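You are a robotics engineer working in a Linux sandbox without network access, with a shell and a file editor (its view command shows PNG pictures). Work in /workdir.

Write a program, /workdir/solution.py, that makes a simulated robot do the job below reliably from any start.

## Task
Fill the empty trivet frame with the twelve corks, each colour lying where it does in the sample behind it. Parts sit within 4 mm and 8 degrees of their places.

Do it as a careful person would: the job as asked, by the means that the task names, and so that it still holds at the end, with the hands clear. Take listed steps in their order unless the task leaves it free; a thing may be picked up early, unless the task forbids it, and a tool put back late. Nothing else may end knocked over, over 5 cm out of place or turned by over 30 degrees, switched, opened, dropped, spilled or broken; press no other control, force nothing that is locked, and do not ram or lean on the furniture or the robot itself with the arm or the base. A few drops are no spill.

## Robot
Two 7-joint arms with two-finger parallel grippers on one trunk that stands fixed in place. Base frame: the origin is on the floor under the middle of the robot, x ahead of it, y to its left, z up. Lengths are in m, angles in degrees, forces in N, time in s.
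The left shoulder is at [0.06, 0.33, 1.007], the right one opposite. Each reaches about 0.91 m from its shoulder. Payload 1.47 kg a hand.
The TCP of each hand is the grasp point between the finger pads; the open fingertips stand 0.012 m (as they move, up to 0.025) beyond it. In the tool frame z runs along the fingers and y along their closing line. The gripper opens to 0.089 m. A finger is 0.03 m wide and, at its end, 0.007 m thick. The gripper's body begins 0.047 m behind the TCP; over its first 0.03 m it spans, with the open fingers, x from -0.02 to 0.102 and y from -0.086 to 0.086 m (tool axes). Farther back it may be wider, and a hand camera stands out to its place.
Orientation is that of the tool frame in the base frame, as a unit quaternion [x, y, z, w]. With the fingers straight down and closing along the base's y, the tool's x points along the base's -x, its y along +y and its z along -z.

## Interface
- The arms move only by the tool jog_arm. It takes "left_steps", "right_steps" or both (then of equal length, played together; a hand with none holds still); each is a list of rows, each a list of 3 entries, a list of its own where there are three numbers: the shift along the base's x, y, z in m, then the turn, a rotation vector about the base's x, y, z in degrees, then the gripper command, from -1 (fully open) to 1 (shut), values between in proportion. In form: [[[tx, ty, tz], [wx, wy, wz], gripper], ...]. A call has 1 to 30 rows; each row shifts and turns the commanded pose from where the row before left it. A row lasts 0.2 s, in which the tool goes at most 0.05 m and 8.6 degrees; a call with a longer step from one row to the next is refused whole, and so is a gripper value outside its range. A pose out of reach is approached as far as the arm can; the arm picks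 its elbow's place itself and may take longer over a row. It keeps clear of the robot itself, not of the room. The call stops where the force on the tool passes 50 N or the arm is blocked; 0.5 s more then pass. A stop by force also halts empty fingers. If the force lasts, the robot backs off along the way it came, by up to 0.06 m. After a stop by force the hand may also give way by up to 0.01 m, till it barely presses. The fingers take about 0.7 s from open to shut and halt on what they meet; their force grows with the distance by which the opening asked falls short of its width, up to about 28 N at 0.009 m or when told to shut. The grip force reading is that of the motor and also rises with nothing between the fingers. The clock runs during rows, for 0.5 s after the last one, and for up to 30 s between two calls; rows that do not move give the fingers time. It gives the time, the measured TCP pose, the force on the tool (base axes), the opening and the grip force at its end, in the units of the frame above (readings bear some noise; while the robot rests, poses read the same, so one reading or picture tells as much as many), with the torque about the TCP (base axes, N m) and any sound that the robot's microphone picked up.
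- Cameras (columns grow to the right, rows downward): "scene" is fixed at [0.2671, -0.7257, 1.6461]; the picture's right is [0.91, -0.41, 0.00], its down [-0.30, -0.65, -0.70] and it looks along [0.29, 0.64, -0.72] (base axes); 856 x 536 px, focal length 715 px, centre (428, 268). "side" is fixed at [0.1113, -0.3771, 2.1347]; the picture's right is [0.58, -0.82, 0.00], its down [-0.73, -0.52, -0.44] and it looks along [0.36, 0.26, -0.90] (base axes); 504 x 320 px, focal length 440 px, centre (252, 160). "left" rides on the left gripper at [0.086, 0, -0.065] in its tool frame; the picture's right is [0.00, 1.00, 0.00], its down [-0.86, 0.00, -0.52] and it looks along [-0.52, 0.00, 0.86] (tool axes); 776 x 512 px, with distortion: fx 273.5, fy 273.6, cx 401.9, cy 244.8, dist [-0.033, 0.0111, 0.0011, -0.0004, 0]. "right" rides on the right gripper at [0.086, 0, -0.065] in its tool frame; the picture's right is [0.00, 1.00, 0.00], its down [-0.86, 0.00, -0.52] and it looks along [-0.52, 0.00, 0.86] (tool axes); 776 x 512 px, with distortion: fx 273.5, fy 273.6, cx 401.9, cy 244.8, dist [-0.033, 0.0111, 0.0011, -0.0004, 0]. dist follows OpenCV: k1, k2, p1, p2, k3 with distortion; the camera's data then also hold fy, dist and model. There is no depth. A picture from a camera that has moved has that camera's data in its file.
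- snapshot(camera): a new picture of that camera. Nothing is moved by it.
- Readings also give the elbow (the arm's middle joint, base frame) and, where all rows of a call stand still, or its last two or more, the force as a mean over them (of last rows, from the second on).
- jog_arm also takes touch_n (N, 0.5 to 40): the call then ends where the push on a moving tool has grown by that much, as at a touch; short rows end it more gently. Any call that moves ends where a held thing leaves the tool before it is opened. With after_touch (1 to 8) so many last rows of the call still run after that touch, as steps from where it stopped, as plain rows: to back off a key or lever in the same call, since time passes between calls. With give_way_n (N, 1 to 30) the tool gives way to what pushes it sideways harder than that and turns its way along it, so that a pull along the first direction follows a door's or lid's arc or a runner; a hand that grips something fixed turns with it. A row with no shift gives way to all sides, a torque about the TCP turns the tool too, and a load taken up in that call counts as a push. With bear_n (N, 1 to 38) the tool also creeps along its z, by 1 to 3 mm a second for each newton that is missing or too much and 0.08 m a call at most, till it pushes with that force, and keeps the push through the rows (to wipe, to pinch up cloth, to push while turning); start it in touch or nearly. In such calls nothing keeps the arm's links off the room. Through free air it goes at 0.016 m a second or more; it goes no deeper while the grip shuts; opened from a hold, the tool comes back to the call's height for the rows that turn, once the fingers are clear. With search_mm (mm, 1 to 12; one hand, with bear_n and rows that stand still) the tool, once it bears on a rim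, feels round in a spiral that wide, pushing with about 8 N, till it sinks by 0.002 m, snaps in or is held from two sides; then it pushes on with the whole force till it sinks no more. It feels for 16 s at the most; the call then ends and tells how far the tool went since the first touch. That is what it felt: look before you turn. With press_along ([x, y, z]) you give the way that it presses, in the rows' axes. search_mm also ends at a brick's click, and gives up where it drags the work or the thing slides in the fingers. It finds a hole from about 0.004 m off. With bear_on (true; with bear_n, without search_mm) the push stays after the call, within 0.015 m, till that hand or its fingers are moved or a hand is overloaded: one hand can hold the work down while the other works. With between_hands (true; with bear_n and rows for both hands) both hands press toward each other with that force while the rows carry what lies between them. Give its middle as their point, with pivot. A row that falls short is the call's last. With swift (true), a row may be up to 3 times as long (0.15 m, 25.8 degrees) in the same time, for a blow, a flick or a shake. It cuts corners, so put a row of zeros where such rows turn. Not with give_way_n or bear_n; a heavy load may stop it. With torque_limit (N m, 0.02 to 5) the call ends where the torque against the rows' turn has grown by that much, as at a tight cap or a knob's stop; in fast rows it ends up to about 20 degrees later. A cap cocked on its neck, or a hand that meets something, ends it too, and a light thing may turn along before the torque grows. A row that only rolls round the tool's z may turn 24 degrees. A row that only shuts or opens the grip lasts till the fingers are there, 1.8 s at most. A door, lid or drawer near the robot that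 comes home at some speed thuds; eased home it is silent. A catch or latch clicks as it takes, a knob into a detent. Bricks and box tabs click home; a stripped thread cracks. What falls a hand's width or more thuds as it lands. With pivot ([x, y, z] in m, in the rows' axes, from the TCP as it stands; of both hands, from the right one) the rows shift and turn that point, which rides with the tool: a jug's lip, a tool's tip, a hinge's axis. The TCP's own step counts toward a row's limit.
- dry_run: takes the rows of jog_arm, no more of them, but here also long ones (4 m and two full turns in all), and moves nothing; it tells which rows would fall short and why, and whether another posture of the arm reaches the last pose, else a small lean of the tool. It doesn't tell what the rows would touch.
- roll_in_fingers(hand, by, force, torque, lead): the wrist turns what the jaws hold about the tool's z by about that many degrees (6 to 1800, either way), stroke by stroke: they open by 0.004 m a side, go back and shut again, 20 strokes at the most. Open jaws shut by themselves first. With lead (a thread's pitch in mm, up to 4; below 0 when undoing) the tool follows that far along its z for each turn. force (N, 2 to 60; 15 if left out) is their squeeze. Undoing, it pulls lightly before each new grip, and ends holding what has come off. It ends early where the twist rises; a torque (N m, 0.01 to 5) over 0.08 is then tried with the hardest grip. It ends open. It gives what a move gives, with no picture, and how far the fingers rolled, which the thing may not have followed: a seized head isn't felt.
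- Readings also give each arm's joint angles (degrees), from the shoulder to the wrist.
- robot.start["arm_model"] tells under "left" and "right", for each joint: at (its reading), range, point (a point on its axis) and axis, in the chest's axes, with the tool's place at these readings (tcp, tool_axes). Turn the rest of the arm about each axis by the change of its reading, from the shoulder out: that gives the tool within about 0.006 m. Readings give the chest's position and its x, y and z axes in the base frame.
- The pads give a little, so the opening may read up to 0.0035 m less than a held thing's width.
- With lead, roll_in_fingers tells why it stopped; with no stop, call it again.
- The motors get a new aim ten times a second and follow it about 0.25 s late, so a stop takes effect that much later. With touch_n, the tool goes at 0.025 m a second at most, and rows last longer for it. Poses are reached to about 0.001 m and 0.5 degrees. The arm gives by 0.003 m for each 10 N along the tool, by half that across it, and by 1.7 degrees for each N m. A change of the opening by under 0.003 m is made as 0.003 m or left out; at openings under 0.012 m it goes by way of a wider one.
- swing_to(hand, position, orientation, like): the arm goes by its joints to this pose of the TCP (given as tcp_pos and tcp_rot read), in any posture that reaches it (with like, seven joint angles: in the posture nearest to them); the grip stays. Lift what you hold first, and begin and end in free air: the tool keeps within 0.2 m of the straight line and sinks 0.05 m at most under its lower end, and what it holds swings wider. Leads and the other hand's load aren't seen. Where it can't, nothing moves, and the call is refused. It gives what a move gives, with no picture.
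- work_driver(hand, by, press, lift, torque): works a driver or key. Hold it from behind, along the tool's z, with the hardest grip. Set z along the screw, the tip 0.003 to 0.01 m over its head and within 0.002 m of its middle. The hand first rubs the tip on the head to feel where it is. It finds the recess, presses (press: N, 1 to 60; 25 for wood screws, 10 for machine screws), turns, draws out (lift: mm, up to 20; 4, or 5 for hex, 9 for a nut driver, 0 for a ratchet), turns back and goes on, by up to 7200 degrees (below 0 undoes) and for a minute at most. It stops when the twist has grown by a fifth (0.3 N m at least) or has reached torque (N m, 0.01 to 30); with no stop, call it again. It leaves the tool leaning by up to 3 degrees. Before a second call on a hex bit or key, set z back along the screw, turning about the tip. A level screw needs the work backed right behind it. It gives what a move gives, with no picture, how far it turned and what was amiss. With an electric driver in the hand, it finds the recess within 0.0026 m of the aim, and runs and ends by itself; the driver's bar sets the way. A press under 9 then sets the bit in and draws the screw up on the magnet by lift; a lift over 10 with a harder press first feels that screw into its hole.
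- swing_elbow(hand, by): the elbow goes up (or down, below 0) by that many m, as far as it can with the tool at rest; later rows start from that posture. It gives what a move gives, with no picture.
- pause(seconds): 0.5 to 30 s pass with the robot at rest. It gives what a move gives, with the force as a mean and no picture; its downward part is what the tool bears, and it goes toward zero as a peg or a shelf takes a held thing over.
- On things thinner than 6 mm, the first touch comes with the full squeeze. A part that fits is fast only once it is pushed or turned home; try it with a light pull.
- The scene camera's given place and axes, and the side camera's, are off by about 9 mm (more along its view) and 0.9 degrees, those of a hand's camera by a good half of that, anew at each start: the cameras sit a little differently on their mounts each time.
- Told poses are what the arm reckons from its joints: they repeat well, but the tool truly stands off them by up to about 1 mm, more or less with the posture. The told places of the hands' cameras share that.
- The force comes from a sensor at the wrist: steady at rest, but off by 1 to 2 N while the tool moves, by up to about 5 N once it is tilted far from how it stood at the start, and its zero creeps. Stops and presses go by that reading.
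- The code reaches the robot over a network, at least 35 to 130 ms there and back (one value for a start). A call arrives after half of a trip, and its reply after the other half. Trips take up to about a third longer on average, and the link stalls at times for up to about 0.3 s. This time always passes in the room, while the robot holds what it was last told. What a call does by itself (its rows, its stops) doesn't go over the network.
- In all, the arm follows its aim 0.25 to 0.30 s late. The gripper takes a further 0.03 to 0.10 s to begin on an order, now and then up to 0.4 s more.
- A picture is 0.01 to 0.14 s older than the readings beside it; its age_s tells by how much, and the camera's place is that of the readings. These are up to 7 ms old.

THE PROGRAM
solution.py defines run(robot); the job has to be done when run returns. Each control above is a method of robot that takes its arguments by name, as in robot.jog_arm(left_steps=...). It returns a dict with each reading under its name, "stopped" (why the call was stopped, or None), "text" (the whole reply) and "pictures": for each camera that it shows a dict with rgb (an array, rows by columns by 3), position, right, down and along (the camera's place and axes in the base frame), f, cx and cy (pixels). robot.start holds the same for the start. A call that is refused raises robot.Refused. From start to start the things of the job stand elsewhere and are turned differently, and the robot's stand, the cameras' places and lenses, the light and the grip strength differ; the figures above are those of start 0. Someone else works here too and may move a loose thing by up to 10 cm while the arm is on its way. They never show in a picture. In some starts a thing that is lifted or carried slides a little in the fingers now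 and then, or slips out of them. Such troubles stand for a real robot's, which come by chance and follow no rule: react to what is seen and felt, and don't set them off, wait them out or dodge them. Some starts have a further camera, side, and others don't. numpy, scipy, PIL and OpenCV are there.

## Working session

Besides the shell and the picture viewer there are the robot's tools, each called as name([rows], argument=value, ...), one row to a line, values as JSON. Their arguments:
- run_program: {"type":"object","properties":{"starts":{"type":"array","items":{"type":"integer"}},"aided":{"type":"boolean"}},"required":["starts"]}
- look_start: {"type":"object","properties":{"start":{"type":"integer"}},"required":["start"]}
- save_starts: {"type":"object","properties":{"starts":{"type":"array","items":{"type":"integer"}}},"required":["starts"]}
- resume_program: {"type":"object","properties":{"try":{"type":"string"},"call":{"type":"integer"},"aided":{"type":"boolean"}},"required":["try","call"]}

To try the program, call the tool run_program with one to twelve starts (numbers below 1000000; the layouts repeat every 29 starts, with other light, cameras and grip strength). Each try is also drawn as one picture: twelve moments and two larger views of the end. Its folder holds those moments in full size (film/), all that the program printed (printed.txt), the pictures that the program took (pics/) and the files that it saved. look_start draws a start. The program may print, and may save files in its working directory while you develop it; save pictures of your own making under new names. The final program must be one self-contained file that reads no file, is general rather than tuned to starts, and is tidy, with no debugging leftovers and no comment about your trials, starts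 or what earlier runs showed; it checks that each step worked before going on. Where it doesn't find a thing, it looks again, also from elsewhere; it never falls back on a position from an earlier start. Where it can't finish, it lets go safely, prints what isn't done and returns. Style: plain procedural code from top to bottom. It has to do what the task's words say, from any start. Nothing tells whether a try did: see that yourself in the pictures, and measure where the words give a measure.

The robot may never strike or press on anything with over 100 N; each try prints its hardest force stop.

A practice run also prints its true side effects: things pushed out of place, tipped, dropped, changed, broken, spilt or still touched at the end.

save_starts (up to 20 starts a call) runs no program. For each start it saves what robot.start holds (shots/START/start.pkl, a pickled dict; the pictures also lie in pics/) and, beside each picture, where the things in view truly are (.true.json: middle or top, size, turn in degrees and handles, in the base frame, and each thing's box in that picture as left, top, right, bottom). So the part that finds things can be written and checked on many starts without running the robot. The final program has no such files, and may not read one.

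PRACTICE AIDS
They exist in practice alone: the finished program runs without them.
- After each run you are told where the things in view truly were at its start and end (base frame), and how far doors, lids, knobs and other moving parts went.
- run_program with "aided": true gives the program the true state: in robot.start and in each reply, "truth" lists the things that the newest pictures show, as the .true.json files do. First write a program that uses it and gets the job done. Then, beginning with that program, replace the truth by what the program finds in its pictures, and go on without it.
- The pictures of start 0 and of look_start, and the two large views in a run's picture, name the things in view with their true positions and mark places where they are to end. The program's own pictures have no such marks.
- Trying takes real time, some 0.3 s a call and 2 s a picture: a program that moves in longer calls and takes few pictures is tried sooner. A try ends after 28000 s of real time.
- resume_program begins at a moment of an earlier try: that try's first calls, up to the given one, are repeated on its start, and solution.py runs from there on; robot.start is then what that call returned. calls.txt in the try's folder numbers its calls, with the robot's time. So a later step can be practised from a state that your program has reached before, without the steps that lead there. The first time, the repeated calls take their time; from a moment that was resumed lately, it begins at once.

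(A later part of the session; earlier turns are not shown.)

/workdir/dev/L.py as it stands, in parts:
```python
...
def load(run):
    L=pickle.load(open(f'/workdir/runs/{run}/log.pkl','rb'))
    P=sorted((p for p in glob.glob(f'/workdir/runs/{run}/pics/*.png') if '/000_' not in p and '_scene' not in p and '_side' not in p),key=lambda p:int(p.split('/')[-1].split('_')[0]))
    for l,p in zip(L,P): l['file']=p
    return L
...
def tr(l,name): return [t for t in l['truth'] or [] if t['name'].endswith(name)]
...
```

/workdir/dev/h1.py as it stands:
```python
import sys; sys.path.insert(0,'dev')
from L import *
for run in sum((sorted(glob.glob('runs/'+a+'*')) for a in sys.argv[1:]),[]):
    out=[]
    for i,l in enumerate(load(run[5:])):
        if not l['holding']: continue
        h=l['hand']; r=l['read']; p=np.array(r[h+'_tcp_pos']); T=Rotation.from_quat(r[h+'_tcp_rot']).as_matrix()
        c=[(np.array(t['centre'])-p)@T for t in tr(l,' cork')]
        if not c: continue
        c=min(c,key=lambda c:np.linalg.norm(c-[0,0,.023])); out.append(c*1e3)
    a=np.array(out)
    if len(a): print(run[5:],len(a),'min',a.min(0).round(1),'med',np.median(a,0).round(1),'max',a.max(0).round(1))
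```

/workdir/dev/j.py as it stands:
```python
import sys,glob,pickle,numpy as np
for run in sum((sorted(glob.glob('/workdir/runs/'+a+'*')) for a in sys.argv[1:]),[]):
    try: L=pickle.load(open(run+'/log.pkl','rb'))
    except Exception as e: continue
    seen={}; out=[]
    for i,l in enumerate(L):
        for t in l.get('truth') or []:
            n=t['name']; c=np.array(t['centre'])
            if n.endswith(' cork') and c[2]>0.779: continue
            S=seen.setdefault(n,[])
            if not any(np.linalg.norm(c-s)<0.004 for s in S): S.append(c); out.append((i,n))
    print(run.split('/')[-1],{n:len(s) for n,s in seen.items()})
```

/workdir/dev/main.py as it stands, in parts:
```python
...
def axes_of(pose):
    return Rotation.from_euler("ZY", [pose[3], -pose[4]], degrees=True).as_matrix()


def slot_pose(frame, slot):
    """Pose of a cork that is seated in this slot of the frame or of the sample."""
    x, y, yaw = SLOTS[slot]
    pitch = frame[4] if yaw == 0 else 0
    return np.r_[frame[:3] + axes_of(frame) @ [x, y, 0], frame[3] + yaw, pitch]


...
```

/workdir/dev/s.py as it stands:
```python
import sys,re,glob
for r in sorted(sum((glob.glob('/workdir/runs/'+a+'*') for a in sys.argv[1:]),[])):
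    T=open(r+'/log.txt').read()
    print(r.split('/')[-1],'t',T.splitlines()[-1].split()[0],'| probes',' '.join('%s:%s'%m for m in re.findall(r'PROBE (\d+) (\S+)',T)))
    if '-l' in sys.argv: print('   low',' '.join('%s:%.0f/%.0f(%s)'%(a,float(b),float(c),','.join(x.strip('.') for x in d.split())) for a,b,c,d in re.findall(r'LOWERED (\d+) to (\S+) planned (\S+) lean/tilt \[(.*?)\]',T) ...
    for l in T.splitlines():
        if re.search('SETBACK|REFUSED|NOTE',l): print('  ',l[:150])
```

run_program(starts=[29,31,33,37,40,43,44,46], aided=true)

```text
start 29: the program ran to its end; ended at 445 s after 254 calls; force stops 0; side effects: none; picture: runs/017_start29/film.png
truly, at the start (base frame, m): trivet frame middle [0.697, -0.055, 0.771], turned -88.0 degrees; wine-stained cork middle [0.607, -0.307, 0.776], turned -91.0 degrees; pale cork middle [0.609, 0.252, 0.776], turned -94.0 degrees; dark cork middle [0.691, -0.309, 0.776], turned -91.0 degrees; dark cork middle [0.601, 0.128, 0.776], turned -94.0 degrees; pale cork middle [0.685, 0.123, 0.776], turned -94.0 degrees; wine-stained cork middle [0.692, 0.247, 0.776], turned -94.0 degrees; pale cork middle [0.606, -0.369, 0.776], turned -91.0 degrees; dark cork middle [0.609, -0.245, 0.776], turned -91.0 degrees; wine-stained cork middle [0.605, 0.19, 0.776], turned -94.0 degrees; wine-stained cork middle [0.689, -0.371, 0.776], turned -91.0 degrees; dark cork middle [0.689, 0.185, 0.776], turned -94.0 degrees; pale cork middle [0.692, -0.247, 0.776], turned -91.0 degrees; cork tray middle [0.647, 0.188, 0.766], turned -94.0 degrees; cork tray middle [0.649, -0.308, 0.766], turned -91.0 degrees
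truly, at the end (base frame, m): trivet frame middle [0.697, -0.055, 0.771], turned -88.0 degrees; wine-stained cork middle [0.686, -0.107, 0.782], turned -178.0 degrees; pale cork middle [0.72, 0.01, 0.782], turned -88.0 degrees; dark cork middle [0.671, -0.069, 0.782], turned -88.0 degrees; dark cork middle [0.671, -0.044, 0.782], turned -88.0 degrees; pale cork middle [0.681, -0.004, 0.782], turned 2.0 degrees; wine-stained cork middle [0.657, -0.004, 0.782], turned 2.0 degrees; pale cork middle [0.661, -0.108, 0.782], turned -178.0 degrees; dark cork middle [0.724, -0.092, 0.782], turned -88.0 degrees; wine-stained cork middle [0.735, -0.054, 0.782], turned 2.0 degrees; wine-stained cork middle [0.71, -0.054, 0.782], turned -177.0 degrees; dark cork middle [0.721, -0.015, 0.782], turned -87.0 degrees; pale cork middle [0.726, -0.118, 0.782], turned -87.0 degrees; cork tray middle [0.649, -0.308, 0.766], turned -91.0 degrees; cork tray middle [0.647, 0.188, 0.766], turned -94.0 degrees
truly, parts that move: middle table drawer slides from 0 (shut) to 330 (open) mm: 0 at the start, 0 to 0 on the way, 0 at the end
All twelve corks are seated as in the sample.

start 31: the program ran to its end; ended at 405 s after 248 calls; force stops 0; side effects: none; picture: runs/017_start31/film.png
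truly, at the start (base frame, m): trivet frame middle [0.69, 0.03, 0.771], turned -90.0 degrees; wine-stained cork middle [0.601, -0.221, 0.776], turned -89.0 degrees; pale cork middle [0.579, 0.345, 0.776], turned -89.0 degrees; dark cork middle [0.685, -0.219, 0.776], turned -89.0 degrees; dark cork middle [0.581, 0.221, 0.776], turned -89.0 degrees; pale cork middle [0.665, 0.222, 0.776], turned -89.0 degrees; wine-stained cork middle [0.663, 0.346, 0.776], turned -89.0 degrees; pale cork middle [0.602, -0.283, 0.776], turned -89.0 degrees; dark cork middle [0.6, -0.159, 0.776], turned -89.0 degrees; wine-stained cork middle [0.58, 0.283, 0.776], turned -89.0 degrees; wine-stained cork middle [0.686, -0.281, 0.776], turned -89.0 degrees; dark cork middle [0.664, 0.284, 0.776], turned -89.0 degrees; pale cork middle [0.684, -0.157, 0.776], turned -89.0 degrees; cork tray middle [0.622, 0.283, 0.766], turned -89.0 degrees; cork tray middle [0.643, -0.22, 0.766], turned -89.0 degrees; record brush middle [0.84, 0.35, 0.771], turned -98.0 degrees
truly, at the end (base frame, m): trivet frame middle [0.69, 0.03, 0.771], turned -90.0 degrees; wine-stained cork middle [0.676, -0.022, 0.782], turned 180.0 degrees; pale cork middle [0.716, 0.095, 0.782], turned -90.0 degrees; dark cork middle [0.716, -0.009, 0.782], turned -91.0 degrees; dark cork middle [0.664, 0.043, 0.782], turned -90.0 degrees; pale cork middle [0.677, 0.081, 0.782], turned 0.0 degrees; wine-stained cork middle [0.703, 0.03, 0.782], turned 0.0 degrees; pale cork middle [0.716, -0.035, 0.782], turned -90.0 degrees; dark cork middle [0.664, 0.017, 0.782], turned -89.0 degrees; wine-stained cork middle [0.652, 0.082, 0.782], turned 0.0 degrees; wine-stained cork middle [0.729, 0.03, 0.782], turned 180.0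 degrees; dark cork middle [0.716, 0.069, 0.782], turned -90.0 degrees; pale cork middle [0.652, -0.022, 0.782], turned -180.0 degrees; cork tray middle [0.622, 0.283, 0.766], turned -89.0 degrees; cork tray middle [0.643, -0.22, 0.766], turned -89.0 degrees
All twelve corks are seated as in the sample.

start 33: the program ran to its end; ended at 417 s after 254 calls; force stops 0; side effects: none; picture: runs/017_start33/film.png
truly, at the start (base frame, m): trivet frame middle [0.586, -0.016, 0.771], turned -83.0 degrees; wine-stained cork middle [0.496, -0.255, 0.776], turned -97.0 degrees; pale cork middle [0.48, 0.287, 0.776], turned -84.0 degrees; dark cork middle [0.579, -0.265, 0.776], turned -97.0 degrees; dark cork middle [0.493, 0.164, 0.776], turned -84.0 degrees; pale cork middle [0.577, 0.173, 0.776], turned -84.0 degrees; wine-stained cork middle [0.563, 0.296, 0.776], turned -84.0 degrees; pale cork middle [0.489, -0.317, 0.776], turned -97.0 degrees; dark cork middle [0.503, -0.194, 0.776], turned -97.0 degrees; wine-stained cork middle [0.487, 0.226, 0.776], turned -84.0 degrees; wine-stained cork middle [0.572, -0.327, 0.776], turned -97.0 degrees; dark cork middle [0.57, 0.235, 0.776], turned -84.0 degrees; pale cork middle [0.587, -0.204, 0.776], turned -97.0 degrees; cork tray middle [0.528, 0.23, 0.766], turned -84.0 degrees; cork tray middle [0.538, -0.26, 0.766], turned -97.0 degrees; record brush middle [0.74, 0.3, 0.771], turned -98.0 degrees
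truly, at the end (base frame, m): trivet frame middle [0.586, -0.016, 0.771], turned -83.0 degrees; wine-stained cork middle [0.599, -0.014, 0.782], turned -173.0 degrees; pale cork middle [0.603, 0.051, 0.782], turned -83.0 degrees; dark cork middle [0.562, -0.032, 0.782], turned -83.0 degrees; dark cork middle [0.558, -0.007, 0.782], turned -83.0 degrees; pale cork middle [0.567, 0.034, 0.782], turned 7.0 degrees; wine-stained cork middle [0.623, -0.012, 0.782], turned 7.0 degrees; pale cork middle [0.619, -0.077, 0.782], turned -83.0 degrees; dark cork middle [0.616, -0.051, 0.782], turned -83.0 degrees; wine-stained cork middle [0.541, 0.031, 0.782], turned 7.0 degrees; wine-stained cork middle [0.579, -0.069, 0.782], turned -173.0 degrees; dark cork middle [0.606, 0.026, 0.782], turned -83.0 degrees; pale cork middle [0.554, -0.072, 0.782], turned -173.0 degrees; cork tray middle [0.538, -0.26, 0.766], turned -97.0 degrees; cork tray middle [0.528, 0.23, 0.766], turned -84.0 degrees; tumbler middle [0.73, -0.51, 0.806], turned -90.0 degrees
All twelve corks are seated as in the sample.

start 37: the program ran to its end; ended at 421 s after 252 calls; force stops 0; side effects: none; picture: runs/017_start37/film.png
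truly, at the start (base frame, m): trivet frame middle [0.74, 0.03, 0.771], turned -90.0 degrees; wine-stained cork middle [0.646, -0.21, 0.776], turned -91.0 degrees; pale cork middle [0.67, 0.33, 0.776], turned -89.0 degrees; dark cork middle [0.73, -0.212, 0.776], turned -91.0 degrees; dark cork middle [0.673, 0.206, 0.776], turned -89.0 degrees; pale cork middle [0.757, 0.208, 0.776], turned -89.0 degrees; wine-stained cork middle [0.754, 0.332, 0.776], turned -89.0 degrees; pale cork middle [0.645, -0.272, 0.776], turned -91.0 degrees; dark cork middle [0.647, -0.148, 0.776], turned -91.0 degrees; wine-stained cork middle [0.672, 0.268, 0.776], turned -89.0 degrees; wine-stained cork middle [0.729, -0.274, 0.776], turned -91.0 degrees; dark cork middle [0.756, 0.27, 0.776], turned -89.0 degrees; pale cork middle [0.731, -0.15, 0.776], turned -91.0 degrees; cork tray middle [0.714, 0.269, 0.766], turned -89.0 degrees
truly, at the end (base frame, m): trivet frame middle [0.74, 0.03, 0.771], turned -90.0 degrees; wine-stained cork middle [0.727, -0.022, 0.782], turned -180.0 degrees; pale cork middle [0.727, 0.082, 0.782], turned 0.0 degrees; dark cork middle [0.714, 0.016, 0.782], turned -90.0 degrees; dark cork middle [0.766, 0.069, 0.782], turned -90.0 degrees; pale cork middle [0.766, 0.094, 0.782], turned -90.0 degrees; wine-stained cork middle [0.702, 0.081, 0.782], turned 0.0 degrees; pale cork middle [0.702, -0.022, 0.782], turned 180.0 degrees; dark cork middle [0.766, -0.009, 0.782], turned -90.0 degrees; wine-stained cork middle [0.78, 0.03, 0.782], turned 0.0 degrees; wine-stained cork middle [0.753, 0.03, 0.782], turned 180.0 degrees; dark cork middle [0.714, 0.043, 0.782], turned -91.0 degrees; pale cork middle [0.766, -0.035, 0.782], turned -90.0 degrees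; cork tray middle [0.714, 0.269, 0.766], turned -89.0 degrees
truly, parts that move: middle table drawer slides from 0 (shut) to 330 (open) mm: 0 at the start, 0 to 0 on the way, 0 at the end
All twelve corks are seated as in the sample.

start 40: the program ran to its end; ended at 414 s after 248 calls; force stops 0; side effects: none; picture: runs/017_start40/film.png
truly, at the start (base frame, m): trivet frame middle [0.738, 0.04, 0.771], turned -91.0 degrees; wine-stained cork middle [0.649, -0.217, 0.776], turned -93.0 degrees; pale cork middle [0.635, 0.33, 0.776], turned -89.0 degrees; dark cork middle [0.733, -0.221, 0.776], turned -93.0 degrees; dark cork middle [0.638, 0.206, 0.776], turned -89.0 degrees; pale cork middle [0.722, 0.208, 0.776], turned -89.0 degrees; wine-stained cork middle [0.719, 0.332, 0.776], turned -89.0 degrees; pale cork middle [0.646, -0.279, 0.776], turned -93.0 degrees; dark cork middle [0.652, -0.156, 0.776], turned -93.0 degrees; wine-stained cork middle [0.637, 0.268, 0.776], turned -89.0 degrees; wine-stained cork middle [0.73, -0.283, 0.776], turned -93.0 degrees; dark cork middle [0.721, 0.27, 0.776], turned -89.0 degrees; pale cork middle [0.736, -0.159, 0.776], turned -93.0 degrees; cork tray middle [0.679, 0.269, 0.766], turned -89.0 degrees
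truly, at the end (base frame, m): trivet frame middle [0.738, 0.04, 0.771], turned -91.0 degrees; wine-stained cork middle [0.777, 0.04, 0.782], turned 179.0 degrees; pale cork middle [0.726, 0.092, 0.782], turned -1.0 degrees; dark cork middle [0.712, 0.027, 0.782], turned -91.0 degrees; dark cork middle [0.713, 0.053, 0.782], turned -91.0 degrees; pale cork middle [0.765, 0.104, 0.782], turned -91.0 degrees; wine-stained cork middle [0.752, 0.04, 0.782], turned -1.0 degrees; pale cork middle [0.699, -0.011, 0.782], turned 179.0 degrees; dark cork middle [0.764, 0.001, 0.782], turned -91.0 degrees; wine-stained cork middle [0.7, 0.092, 0.782], turned -1.0 degrees; wine-stained cork middle [0.724, -0.012, 0.782], turned 179.0 degrees; dark cork middle [0.765, 0.079, 0.782], turned -91.0 degrees; pale cork middle [0.763, -0.025, 0.782], turned -91.0 degrees; cork tray middle [0.679, 0.269, 0.766], turned -89.0 degrees
truly, parts that move: middle table drawer slides from 0 (shut) to 330 (open) mm: 0 at the start, 0 to 0 on the way, 0 at the end
All twelve corks are seated as in the sample.

start 43: the program ran to its end; ended at 427 s after 250 calls; force stops 0; side effects: none; picture: runs/017_start43/film.png
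truly, at the start (base frame, m): trivet frame middle [0.743, -0.011, 0.771], turned -94.0 degrees; wine-stained cork middle [0.646, -0.248, 0.776], turned -87.0 degrees; pale cork middle [0.662, 0.3, 0.776], turned -94.0 degrees; dark cork middle [0.73, -0.243, 0.776], turned -87.0 degrees; dark cork middle [0.653, 0.176, 0.776], turned -94.0 degrees; pale cork middle [0.737, 0.17, 0.776], turned -94.0 degrees; wine-stained cork middle [0.746, 0.294, 0.776], turned -94.0 degrees; pale cork middle [0.649, -0.31, 0.776], turned -87.0 degrees; dark cork middle [0.642, -0.186, 0.776], turned -87.0 degrees; wine-stained cork middle [0.658, 0.238, 0.776], turned -94.0 degrees; wine-stained cork middle [0.733, -0.305, 0.776], turned -87.0 degrees; dark cork middle [0.742, 0.232, 0.776], turned -94.0 degrees; pale cork middle [0.726, -0.181, 0.776], turned -87.0 degrees; cork tray middle [0.7, 0.235, 0.766], turned -94.0 degrees
truly, at the end (base frame, m): trivet frame middle [0.743, -0.011, 0.771], turned -94.0 degrees; wine-stained cork middle [0.781, -0.014, 0.782], turned 176.0 degrees; pale cork middle [0.772, 0.051, 0.782], turned -94.0 degrees; dark cork middle [0.716, -0.022, 0.782], turned -94.0 degrees; dark cork middle [0.717, 0.003, 0.782], turned -94.0 degrees; pale cork middle [0.734, 0.042, 0.782], turned -4.0 degrees; wine-stained cork middle [0.708, 0.043, 0.782], turned -4.0 degrees; pale cork middle [0.701, -0.06, 0.782], turned 176.0 degrees; dark cork middle [0.766, -0.052, 0.782], turned -93.0 degrees; wine-stained cork middle [0.756, -0.012, 0.782], turned -4.0 degrees; wine-stained cork middle [0.726, -0.062, 0.782], turned 176.0 degrees; dark cork middle [0.771, 0.025, 0.782], turned -94.0 degrees; pale cork middle [0.764, -0.077, 0.782], turned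 -94.0 degrees; cork tray middle [0.688, -0.246, 0.766], turned -87.0 degrees
truly, parts that move: middle table drawer slides from 0 (shut) to 330 (open) mm: 0 at the start, 0 to 0 on the way, 0 at the end
All twelve corks are seated as in the sample.

start 44: the program ran to its end; ended at 438 s after 254 calls; force stops 0; side effects: none; picture: runs/017_start44/film.png
truly, at the start (base frame, m): trivet frame middle [0.644, -0.08, 0.771], turned -100.0 degrees; wine-stained cork middle [0.546, -0.322, 0.776], turned -88.0 degrees; pale cork middle [0.535, 0.214, 0.776], turned -84.0 degrees; dark cork middle [0.63, -0.319, 0.776], turned -88.0 degrees; dark cork middle [0.549, 0.09, 0.776], turned -84.0 degrees; pale cork middle [0.632, 0.1, 0.776], turned -84.0 degrees; wine-stained cork middle [0.619, 0.223, 0.776], turned -84.0 degrees; pale cork middle [0.549, -0.384, 0.776], turned -88.0 degrees; dark cork middle [0.544, -0.26, 0.776], turned -88.0 degrees; wine-stained cork middle [0.542, 0.152, 0.776], turned -84.0 degrees; wine-stained cork middle [0.633, -0.381, 0.776], turned -88.0 degrees; dark cork middle [0.625, 0.161, 0.776], turned -84.0 degrees; pale cork middle [0.628, -0.257, 0.776], turned -88.0 degrees; cork tray middle [0.584, 0.157, 0.766], turned -84.0 degrees
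truly, at the end (base frame, m): trivet frame middle [0.644, -0.08, 0.771], turned -100.0 degrees; wine-stained cork middle [0.623, -0.129, 0.782], turned 170.0 degrees; pale cork middle [0.681, -0.022, 0.782], turned -101.0 degrees; dark cork middle [0.677, -0.047, 0.782], turned -100.0 degrees; dark cork middle [0.621, -0.063, 0.782], turned -101.0 degrees; pale cork middle [0.641, -0.027, 0.782], turned -10.0 degrees; wine-stained cork middle [0.616, -0.022, 0.782], turned -10.0 degrees; pale cork middle [0.658, -0.149, 0.782], turned -101.0 degrees; dark cork middle [0.662, -0.123, 0.782], turned -101.0 degrees; wine-stained cork middle [0.682, -0.087, 0.782], turned -10.0 degrees; wine-stained cork middle [0.657, -0.082, 0.782], turned 169.0 degrees; dark cork middle [0.616, -0.089, 0.782], turned -101.0 degrees; pale cork middle [0.597, -0.124, 0.782], turned 170.0 degrees; cork tray middle [0.588, -0.321, 0.766], turned -88.0 degrees; dip dish middle [0.77, -0.41, 0.78], turned -90.0 degrees; cork tray middle [0.584, 0.157, 0.766], turned -84.0 degrees
All twelve corks are seated as in the sample.

start 46: the program ran to its end; ended at 425 s after 256 calls; force stops 0; side effects: none; picture: runs/017_start46/film.png
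truly, at the start (base frame, m): trivet frame middle [0.537, -0.093, 0.771], turned -88.0 degrees; wine-stained cork middle [0.43, -0.314, 0.776], turned -95.0 degrees; pale cork middle [0.44, 0.243, 0.776], turned -88.0 degrees; dark cork middle [0.514, -0.321, 0.776], turned -95.0 degrees; dark cork middle [0.444, 0.119, 0.776], turned -88.0 degrees; pale cork middle [0.528, 0.122, 0.776], turned -88.0 degrees; wine-stained cork middle [0.524, 0.246, 0.776], turned -88.0 degrees; pale cork middle [0.425, -0.375, 0.776], turned -95.0 degrees; dark cork middle [0.436, -0.252, 0.776], turned -95.0 degrees; wine-stained cork middle [0.442, 0.181, 0.776], turned -88.0 degrees; wine-stained cork middle [0.508, -0.383, 0.776], turned -95.0 degrees; dark cork middle [0.526, 0.184, 0.776], turned -88.0 degrees; pale cork middle [0.52, -0.259, 0.776], turned -95.0 degrees; cork tray middle [0.484, 0.182, 0.766], turned -88.0 degrees; cork tray middle [0.472, -0.317, 0.766], turned -95.0 degrees; foil capsule middle [0.819, -0.229, 0.978], turned 90.0 degrees
truly, at the end (base frame, m): trivet frame middle [0.537, -0.093, 0.771], turned -88.0 degrees; wine-stained cork middle [0.525, -0.145, 0.782], turned -178.0 degrees; pale cork middle [0.522, -0.041, 0.782], turned 1.0 degrees; dark cork middle [0.512, -0.107, 0.782], turned -88.0 degrees; dark cork middle [0.511, -0.08, 0.782], turned -88.0 degrees; pale cork middle [0.562, -0.027, 0.782], turned -89.0 degrees; wine-stained cork middle [0.575, -0.091, 0.782], turned 2.0 degrees; pale cork middle [0.565, -0.157, 0.782], turned -89.0 degrees; dark cork middle [0.564, -0.131, 0.782], turned -89.0 degrees; wine-stained cork middle [0.498, -0.042, 0.782], turned 2.0 degrees; wine-stained cork middle [0.55, -0.092, 0.782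], turned -177.0 degrees; dark cork middle [0.562, -0.054, 0.782], turned -88.0 degrees; pale cork middle [0.5, -0.146, 0.782], turned -178.0 degrees; cork tray middle [0.472, -0.317, 0.766], turned -95.0 degrees; tumbler middle [0.68, -0.56, 0.806], turned -90.0 degrees; dip dish middle [0.67, -0.41, 0.78], turned -90.0 degrees
All twelve corks are seated as in the sample.
```

```bash
cd /workdir && python dev/s.py 017 -l | cut -c1-260; cat dev/m.py | head -30; python dev/m.py 017 | cut -c1-220; python dev/h1.py 017; python dev/j.py 017 | cut -c1-140
```

```text
017_start29 t 445.3 | probes 0:-0.1 1:-0.3 2:0.3 3:0.1 4:-0.3 5:-0.5 6:-0.4 7:-0.6 8:-0.6 9:-0.5 10:-0.2 11:-0.7
   low 0:4/4(18,0) 1:2/2(4,0) 2:10/5(16,0) 3:4/4(12,0) 4:3/1(0,0) 5:1/1(0,0) 6:-0/0(0,0) 7:-0/0(0,0) 8:0/1(0,0) 9:1/1(0,0) 10:11/9(0,0) 11:10/10(2,0)
017_start31 t 404.6 | probes 0:-0.1 1:-0.6 2:-0.6 3:-0.6 4:-0.6 5:-0.6 6:0.2 7:-0.1 8:-0.0 9:-0.2 10:-0.0 11:-0.6
   low 0:4/4(12,0) 1:2/2(4,0) 2:0/1(0,0) 3:0/1(0,0) 4:3/3(0,0) 5:2/1(0,0) 6:4/3(10,0) 7:2/2(2,1) 8:1/1(0,0) 9:9/1(0,0) 10:10/10(0,0) 11:10/10(0,0)
017_start33 t 417.0 | probes 0:-0.3 1:-0.9 2:-0.5 3:-0.6 4:-0.3 5:-0.3 6:-1.1 7:-1.0 8:-0.9 9:-0.9 10:-0.8 11:-0.6
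   low 0:2/2(6,0) 1:0/1(0,0) 2:1/2(0,0) 3:1/1(0,0) 4:2/1(0,0) 5:2/2(0,0) 6:1/1(0,0) 7:9/1(0,0) 8:2/2(0,0) 9:0/1(0,0) 10:9/10(0,0) 11:9/10(0,0)
017_start37 t 421.2 | probes 0:-0.1 1:-0.5 2:0.3 3:-0.8 4:-0.7 5:-0.6 6:-0.7 7:-1.2 8:-1.0 9:-1.5 10:-0.7 11:-0.5
   low 0:5/5(16,0) 1:5/5(18,0) 2:8/6(16,-4) 3:6/5(4,-6) 4:2/2(2,0) 5:1/1(0,0) 6:10/10(20,7) 7:8/9(28,3) 8:3/2(6,0) 9:2/2(2,0) 10:10/11(14,0) 11:9/10(2,0)
017_start40 t 414.2 | probes 0:-0.1 1:-0.5 2:-0.5 3:-0.7 4:-0.7 5:-0.8 6:0.1 7:-0.4 8:-0.5 9:-0.8 10:-0.1 11:-0.7
   low 0:7/7(26,0) 1:7/3(10,0) 2:5/5(10,-5) 3:4/4(2,-6) 4:2/2(0,0) 5:2/1(0,0) 6:8/8(32,3) 7:8/8(26,3) 8:2/2(6,0) 9:1/1(2,0) 10:10/11(16,0) 11:10/10(0,0)
017_start43 t 426.9 | probes 0:0.7 1:0.1 2:-1.4 3:-1.1 4:-0.4 5:-0.9 6:0.7 7:0.2 8:0.3 9:-0.2 10:-0.0 11:-0.4
   low 0:9/5(20,0) 1:4/4(16,0) 2:8/8(6,-12) 3:7/8(10,-9) 4:2/3(6,0) 5:2/1(0,0) 6:10/7(28,0) 7:6/6(20,1) 8:1/2(2,0) 9:0/1(0,0) 10:11/10(6,0) 11:12/12(14,0)
017_start44 t 438.1 | probes 0:-0.1 1:-0.9 2:-1.1 3:-0.8 4:-0.8 5:-0.6 6:-0.8 7:-1.1 8:-1.0 9:-1.1 10:-0.9 11:-0.7
   low 0:8/4(12,0) 1:1/2(2,0) 2:2/1(0,0) 3:1/2(0,-1) 4:2/2(0,0) 5:1/2(0,0) 6:9/1(0,0) 7:-0/1(0,0) 8:3/3(0,0) 9:1/2(0,0) 10:10/9(0,0) 11:10/10(0,0)
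017_start46 t 424.6 | probes 0:-0.4 1:-1.3 2:-1.2 3:-1.0 4:-1.2 5:-0.9 6:-1.7 7:-1.7 8:-1.1 9:-1.8 10:-1.7 11:-1.0
   low 0:3/3(10,0) 1:2/1(0,0) 2:1/1(0,0) 3:10/1(0,0) 4:2/1(0,0) 5:1/0(0,0) 6:1/1(0,0) 7:1/1(0,0) 8:1/1(0,0) 9:-0/1(0,0) 10:10/10(0,0) 11:9/10(0,0)
import sys,re,glob,numpy as np
F=sorted(sum((glob.glob('/workdir/runs/'+a+'*/log.txt') for a in sys.argv[1:]),[]))
C=[];H=[];B=[];K=[]
for f in F:
    T=open(f).read().splitlines()
    fr=[]
    for i,l in enumerate(T):
        if 'cork?' in l:
            m=re.search(r'cork\? (\w+) (\S+) \[(.*?)\] (\S+) \[(.*?)\]',l); sh=np.array(m[5].split(),float); C.append((float(m[4]),sh.mean(),min(sh[1],sh[3]),float(m[3].split()[2])))
        if ' frame [' in l: fr.append(np.array(re.findall(r'\[(.*?)\]',l)[1].split(),float)); fr[-1]=np.r_[fr[-1],np.array(re.findall(r'\[(.*?)\]',l)[0].split(),float)]
        if 'LOWERED' in l: B.append(np.sort(fr[-2][:4])); H.append(np.r_[np.sort(fr[-1][:4]),(fr[-1]-fr[-2])[4:7]*1e3])
        if 'calibrated' in l: a=[np.array(x.replace(',',' ').split(),float) for x in re.findall(r'\[([^\[\]]*?)\]',l)]; K.append([*[np.sort(x)[1] for x in a[3:6]],a[6].mean(),a[2][2]])
np.set_printoptions(precision=3,suppress=True)
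C=np.array(C); print('template>0.8:',(C[:,0]>.8).sum(),np.percentile(C[C[:,0]>.8],[0,1,5,50,100],axis=0).T); print('low template, mean>.6',C[(C[:,0]<=.8)&(C[:,1]>.6)])
print('beside 3rd side',np.percentile(np.array(B)[:,1],[0,1,5,50])); print('hover',np.percentile(H,[0,2,50,100],axis=0).T); print('cal',np.min(K,0),np.max(K,0))
template>0.8: 134 [[0.81  0.81  0.81  0.89  1.   ]
 [0.785 0.797 0.823 1.    1.   ]
 [0.79  0.953 1.    1.    1.   ]
 [0.772 0.773 0.773 0.776 0.777]]
low template, mean>.6 [[0.8   1.    1.    0.774]
 [0.77  1.    1.    0.774]
 [0.8   1.    1.    0.774]
 [0.8   1.    1.    0.773]
 [0.78  1.    1.    0.774]
 [0.74  0.857 1.    0.777]
 [0.74  0.948 1.    0.776]
 [0.78  0.983 1.    0.776]
 [0.77  1.    1.    0.775]
 [0.77  1.    1.    0.774]
 [0.72  1.    1.    0.774]
 [0.72  1.    1.    0.775]
 [0.71  1.    1.    0.773]
 [0.4   0.607 0.    0.775]
 [0.76  1.    1.    0.773]
 [0.42  0.838 0.64  0.775]
 [0.69  1.    1.    0.775]
 [0.54  0.927 1.    0.775]
 [0.55  1.    1.    0.776]
 [0.61  1.    1.    0.775]
 [0.58  0.75  0.5   0.776]
 [0.67  1.    1.    0.776]
 [0.77  0.983 1.    0.776]
 [0.65  0.838 1.    0.776]
 [0.76  0.857 1.    0.776]
 [0.73  0.785 1.    0.776]
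 [0.51  0.732 0.07  0.774]
 [0.49  1.    1.    0.775]
 [0.46  1.    1.    0.774]
 [0.43  1.    1.    0.774]
 [0.4   1.    1.    0.776]
 [0.43  1.    1.    0.775]
 [0.8   0.857 1.    0.776]
 [0.79  0.983 1.    0.775]
 [0.71  0.695 0.71  0.774]
 [0.69  1.    1.    0.776]
 [0.59  0.608 0.14  0.775]
 [0.75  1.    1.    0.774]
 [0.75  1.    1.    0.775]
 [0.7   1.    1.    0.774]
 [0.69  1.    1.    0.775]
 [0.67  1.    1.    0.773]
 [0.75  0.948 1.    0.775]
 [0.8   1.    1.    0.776]
 [0.8   1.    1.    0.773]
 [0.79  1.    1.    0.772]
 [0.37  1.    1.    0.774]
 [0.8   1.    1.    0.773]
 [0.8   1.    1.    0.773]
 [0.41  1.    1.    0.773]
 [0.39  1.    1.    0.775]
 [0.72  0.948 1.    0.776]
 [0.77  1.    1.    0.775]
 [0.76  1.    1.    0.776]
 [0.78  1.    1.    0.775]
 [0.74  0.857 1.    0.776]
 [0.7   1.    1.    0.776]
 [0.79  0.948 1.    0.775]
 [0.78  0.948 1.    0.776]
 [0.8   0.857 1.    0.777]
 [0.8   0.823 1.    0.776]
 [0.79  1.    1.    0.773]
 [0.75  1.    1.    0.775]
 [0.43  0.805 0.36  0.776]
 [0.36  0.625 0.57  0.775]
 [0.39  0.983 1.    0.775]
 [0.8   0.948 1.    0.775]
 [0.78  1.    1.    0.777]
 [0.72  0.84  1.    0.777]
 [0.76  0.965 1.    0.776]
 [0.78  0.948 1.    0.775]
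 [0.7   0.983 1.    0.776]
 [0.8   0.857 1.    0.776]]
beside 3rd side [0.44  0.44  0.495 0.75 ]
hover [[ 0.     0.     0.38   0.58 ]
 [ 0.     0.     0.62   0.9  ]
 [ 0.46   0.516  0.81   1.   ]
 [ 0.58   0.722  1.     1.   ]
 [-0.7   -0.61   0.     1.3  ]
 [-0.8   -0.51   0.     0.9  ]
 [-0.6   -0.6   -0.2    0.4  ]]
cal [1.    0.75  1.    0.846 0.782] [1.    1.    1.    0.933 0.784]
017_start29 24 min [-1.6 -0.7 21.4] med [-0.1  0.1 22.8] max [ 1.   0.8 24.5]
017_start31 24 min [-0.9 -0.6 21.6] med [ 0.  -0.  22.5] max [ 1.4  0.6 23.4]
017_start33 24 min [-1.2 -1.7 21.4] med [ 0.2 -0.5 22.4] max [ 2.5  0.4 23.2]
017_start37 24 min [-0.7 -0.5 21.4] med [ 0.2 -0.1 22.1] max [ 1.   0.4 25.9]
017_start40 24 min [-1.3 -0.6 21.3] med [ 0.1 -0.  22.7] max [ 2.   0.7 24.1]
017_start43 24 min [-0.5 -0.8 21.2] med [ 0.4  0.  21.9] max [ 1.7  1.  23.9]
017_start44 24 min [-1.8 -0.8 21.5] med [-0.1 -0.1 22.9] max [ 0.8  0.5 24.6]
017_start46 24 min [-1.3 -0.5 21. ] med [-0.2  0.3 23. ] max [ 1.3  0.9 23.9]
017_start29 {'trivet frame': 1, 'wine-stained cork': 4, 'pale cork': 4, 'dark cork': 4, 'sample trivet': 1, 'screw cap': 3, 'cork tray': 2, 
017_start31 {'trivet frame': 1, 'wine-stained cork': 4, 'pale cork': 4, 'dark cork': 4, 'cork tray': 2, 'sample trivet': 1, 'screw cap': 3, 
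017_start33 {'trivet frame': 1, 'wine-stained cork': 4, 'pale cork': 4, 'dark cork': 4, 'screw cap': 3, 'sample trivet': 1, 'cork tray': 2, 
017_start37 {'trivet frame': 1, 'wine-stained cork': 4, 'pale cork': 4, 'dark cork': 4, 'cork tray': 2, 'sample trivet': 1, 'screw cap': 3, 
017_start40 {'trivet frame': 1, 'wine-stained cork': 4, 'pale cork': 4, 'dark cork': 4, 'cork tray': 2, 'sample trivet': 1, 'screw cap': 3, 
017_start43 {'trivet frame': 1, 'wine-stained cork': 4, 'pale cork': 4, 'dark cork': 4, 'cork tray': 2, 'sample trivet': 1, 'screw cap': 3, 
017_start44 {'trivet frame': 1, 'wine-stained cork': 4, 'pale cork': 4, 'dark cork': 4, 'sample trivet': 1, 'screw cap': 3, 'cork tray': 2, 
017_start46 {'trivet frame': 1, 'wine-stained cork': 4, 'pale cork': 4, 'dark cork': 4, 'screw cap': 3, 'sample trivet': 1, 'cork tray': 2, 
```

```bash
cd /workdir && cat > dev/h9.py <<'E'
import sys,re; sys.path.insert(0,'dev')
from L import *
R=[];S=[]
for run in sum((sorted(glob.glob('runs/'+a+'*')) for a in sys.argv[1:]),[]):
    L=load(run[5:]); T=open(run+'/log.txt').read().splitlines(); fr=[]
    for k,line in enumerate(T):
        w=line.split()
        if w[1]=='look': i=int(w[2])
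        if w[1]=='frame': fr.append(np.array(re.findall(r'\[(.*?)\]',line)[0].split(),float))
        if 'cork?' in line and abs(L[i]['read'][L[i]['hand']+'_finger_gap']-.066)<.003: S.append((float(re.search(r'\] (\S+) \[',line)[1]),run[5:],i,w[2]))
        if w[1]=='LOWERED':
            slot=int(w[2]); l=L[i]; h=l['hand']; r=l['read']; p=np.array(r[h+'_tcp_pos']); tool=Rotation.from_quat(r[h+'_tcp_rot']).as_matrix()
            f=tr(l,'trivet frame')[0]; c=min((np.array(t['centre']) for t in tr(l,' cork')),key=lambda c:np.linalg.norm(c-p-tool@[0,0,.023]))
            tf=np.r_[f['centre'],fr[-2][3],0]; sp=M.slot_pose(tf,slot); ax=M.axes_of(sp)[:,0]
            told=p+tool@[0,0,.0225]
            # error of the estimate as the hand experiences it
            e=lambda F:((M.slot_pose(F,slot)-sp)[:3]+c-told)@ax*1e3
            R.append((slot,e(fr[-2]),e(fr[-1]),float(w[4])-float(w[6]),h=='left'))
R=np.array(R)
for name,m in (('yaw0',np.isin(R[:,0],[2,3,6,7])),('10/11',R[:,0]>9),('yaw90',np.isin(R[:,0],[0,1,4,5,8,9]))):
    a=R[m]; print(name,'first',a[:,1].mean().round(2),a[:,1].std().round(2),'hover',a[:,2].mean().round(2),a[:,2].std().round(2),'avg',a[:,1:3].mean(1).std().round(2),'early',a[a[:,3]>3][:,:3].round(1).tolist())
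print(sorted(S)[:8])
E
python dev/h9.py 017
```

```text
yaw0 first 0.1 0.43 hover 0.08 0.37 avg 0.39 early [[2.0, 0.9, 0.7], [7.0, -0.0, -0.0], [6.0, -0.1, -0.4], [6.0, 0.5, 0.4], [3.0, 1.1, 1.0]]
10/11 first -0.22 0.49 hover -0.25 0.36 avg 0.41 early []
yaw90 first 0.03 0.42 hover -0.03 0.38 avg 0.39 early [[9.0, -0.2, -0.4], [1.0, -0.1, -0.0], [0.0, -0.1, -0.1], [0.0, -0.3, -0.3]]
[(0.54, '017_start33', 14, 'wine'), (0.55, '017_start33', 20, 'pale'), (0.58, '017_start33', 29, 'dark'), (0.61, '017_start33', 26, 'wine'), (0.65, '017_start33', 38, 'pale'), (0.67, '017_start33', 32, 'pale'), (0.69, '017_start33', 11, 'wine'), (0.7, '017_start43', 32, 'pale')]
```

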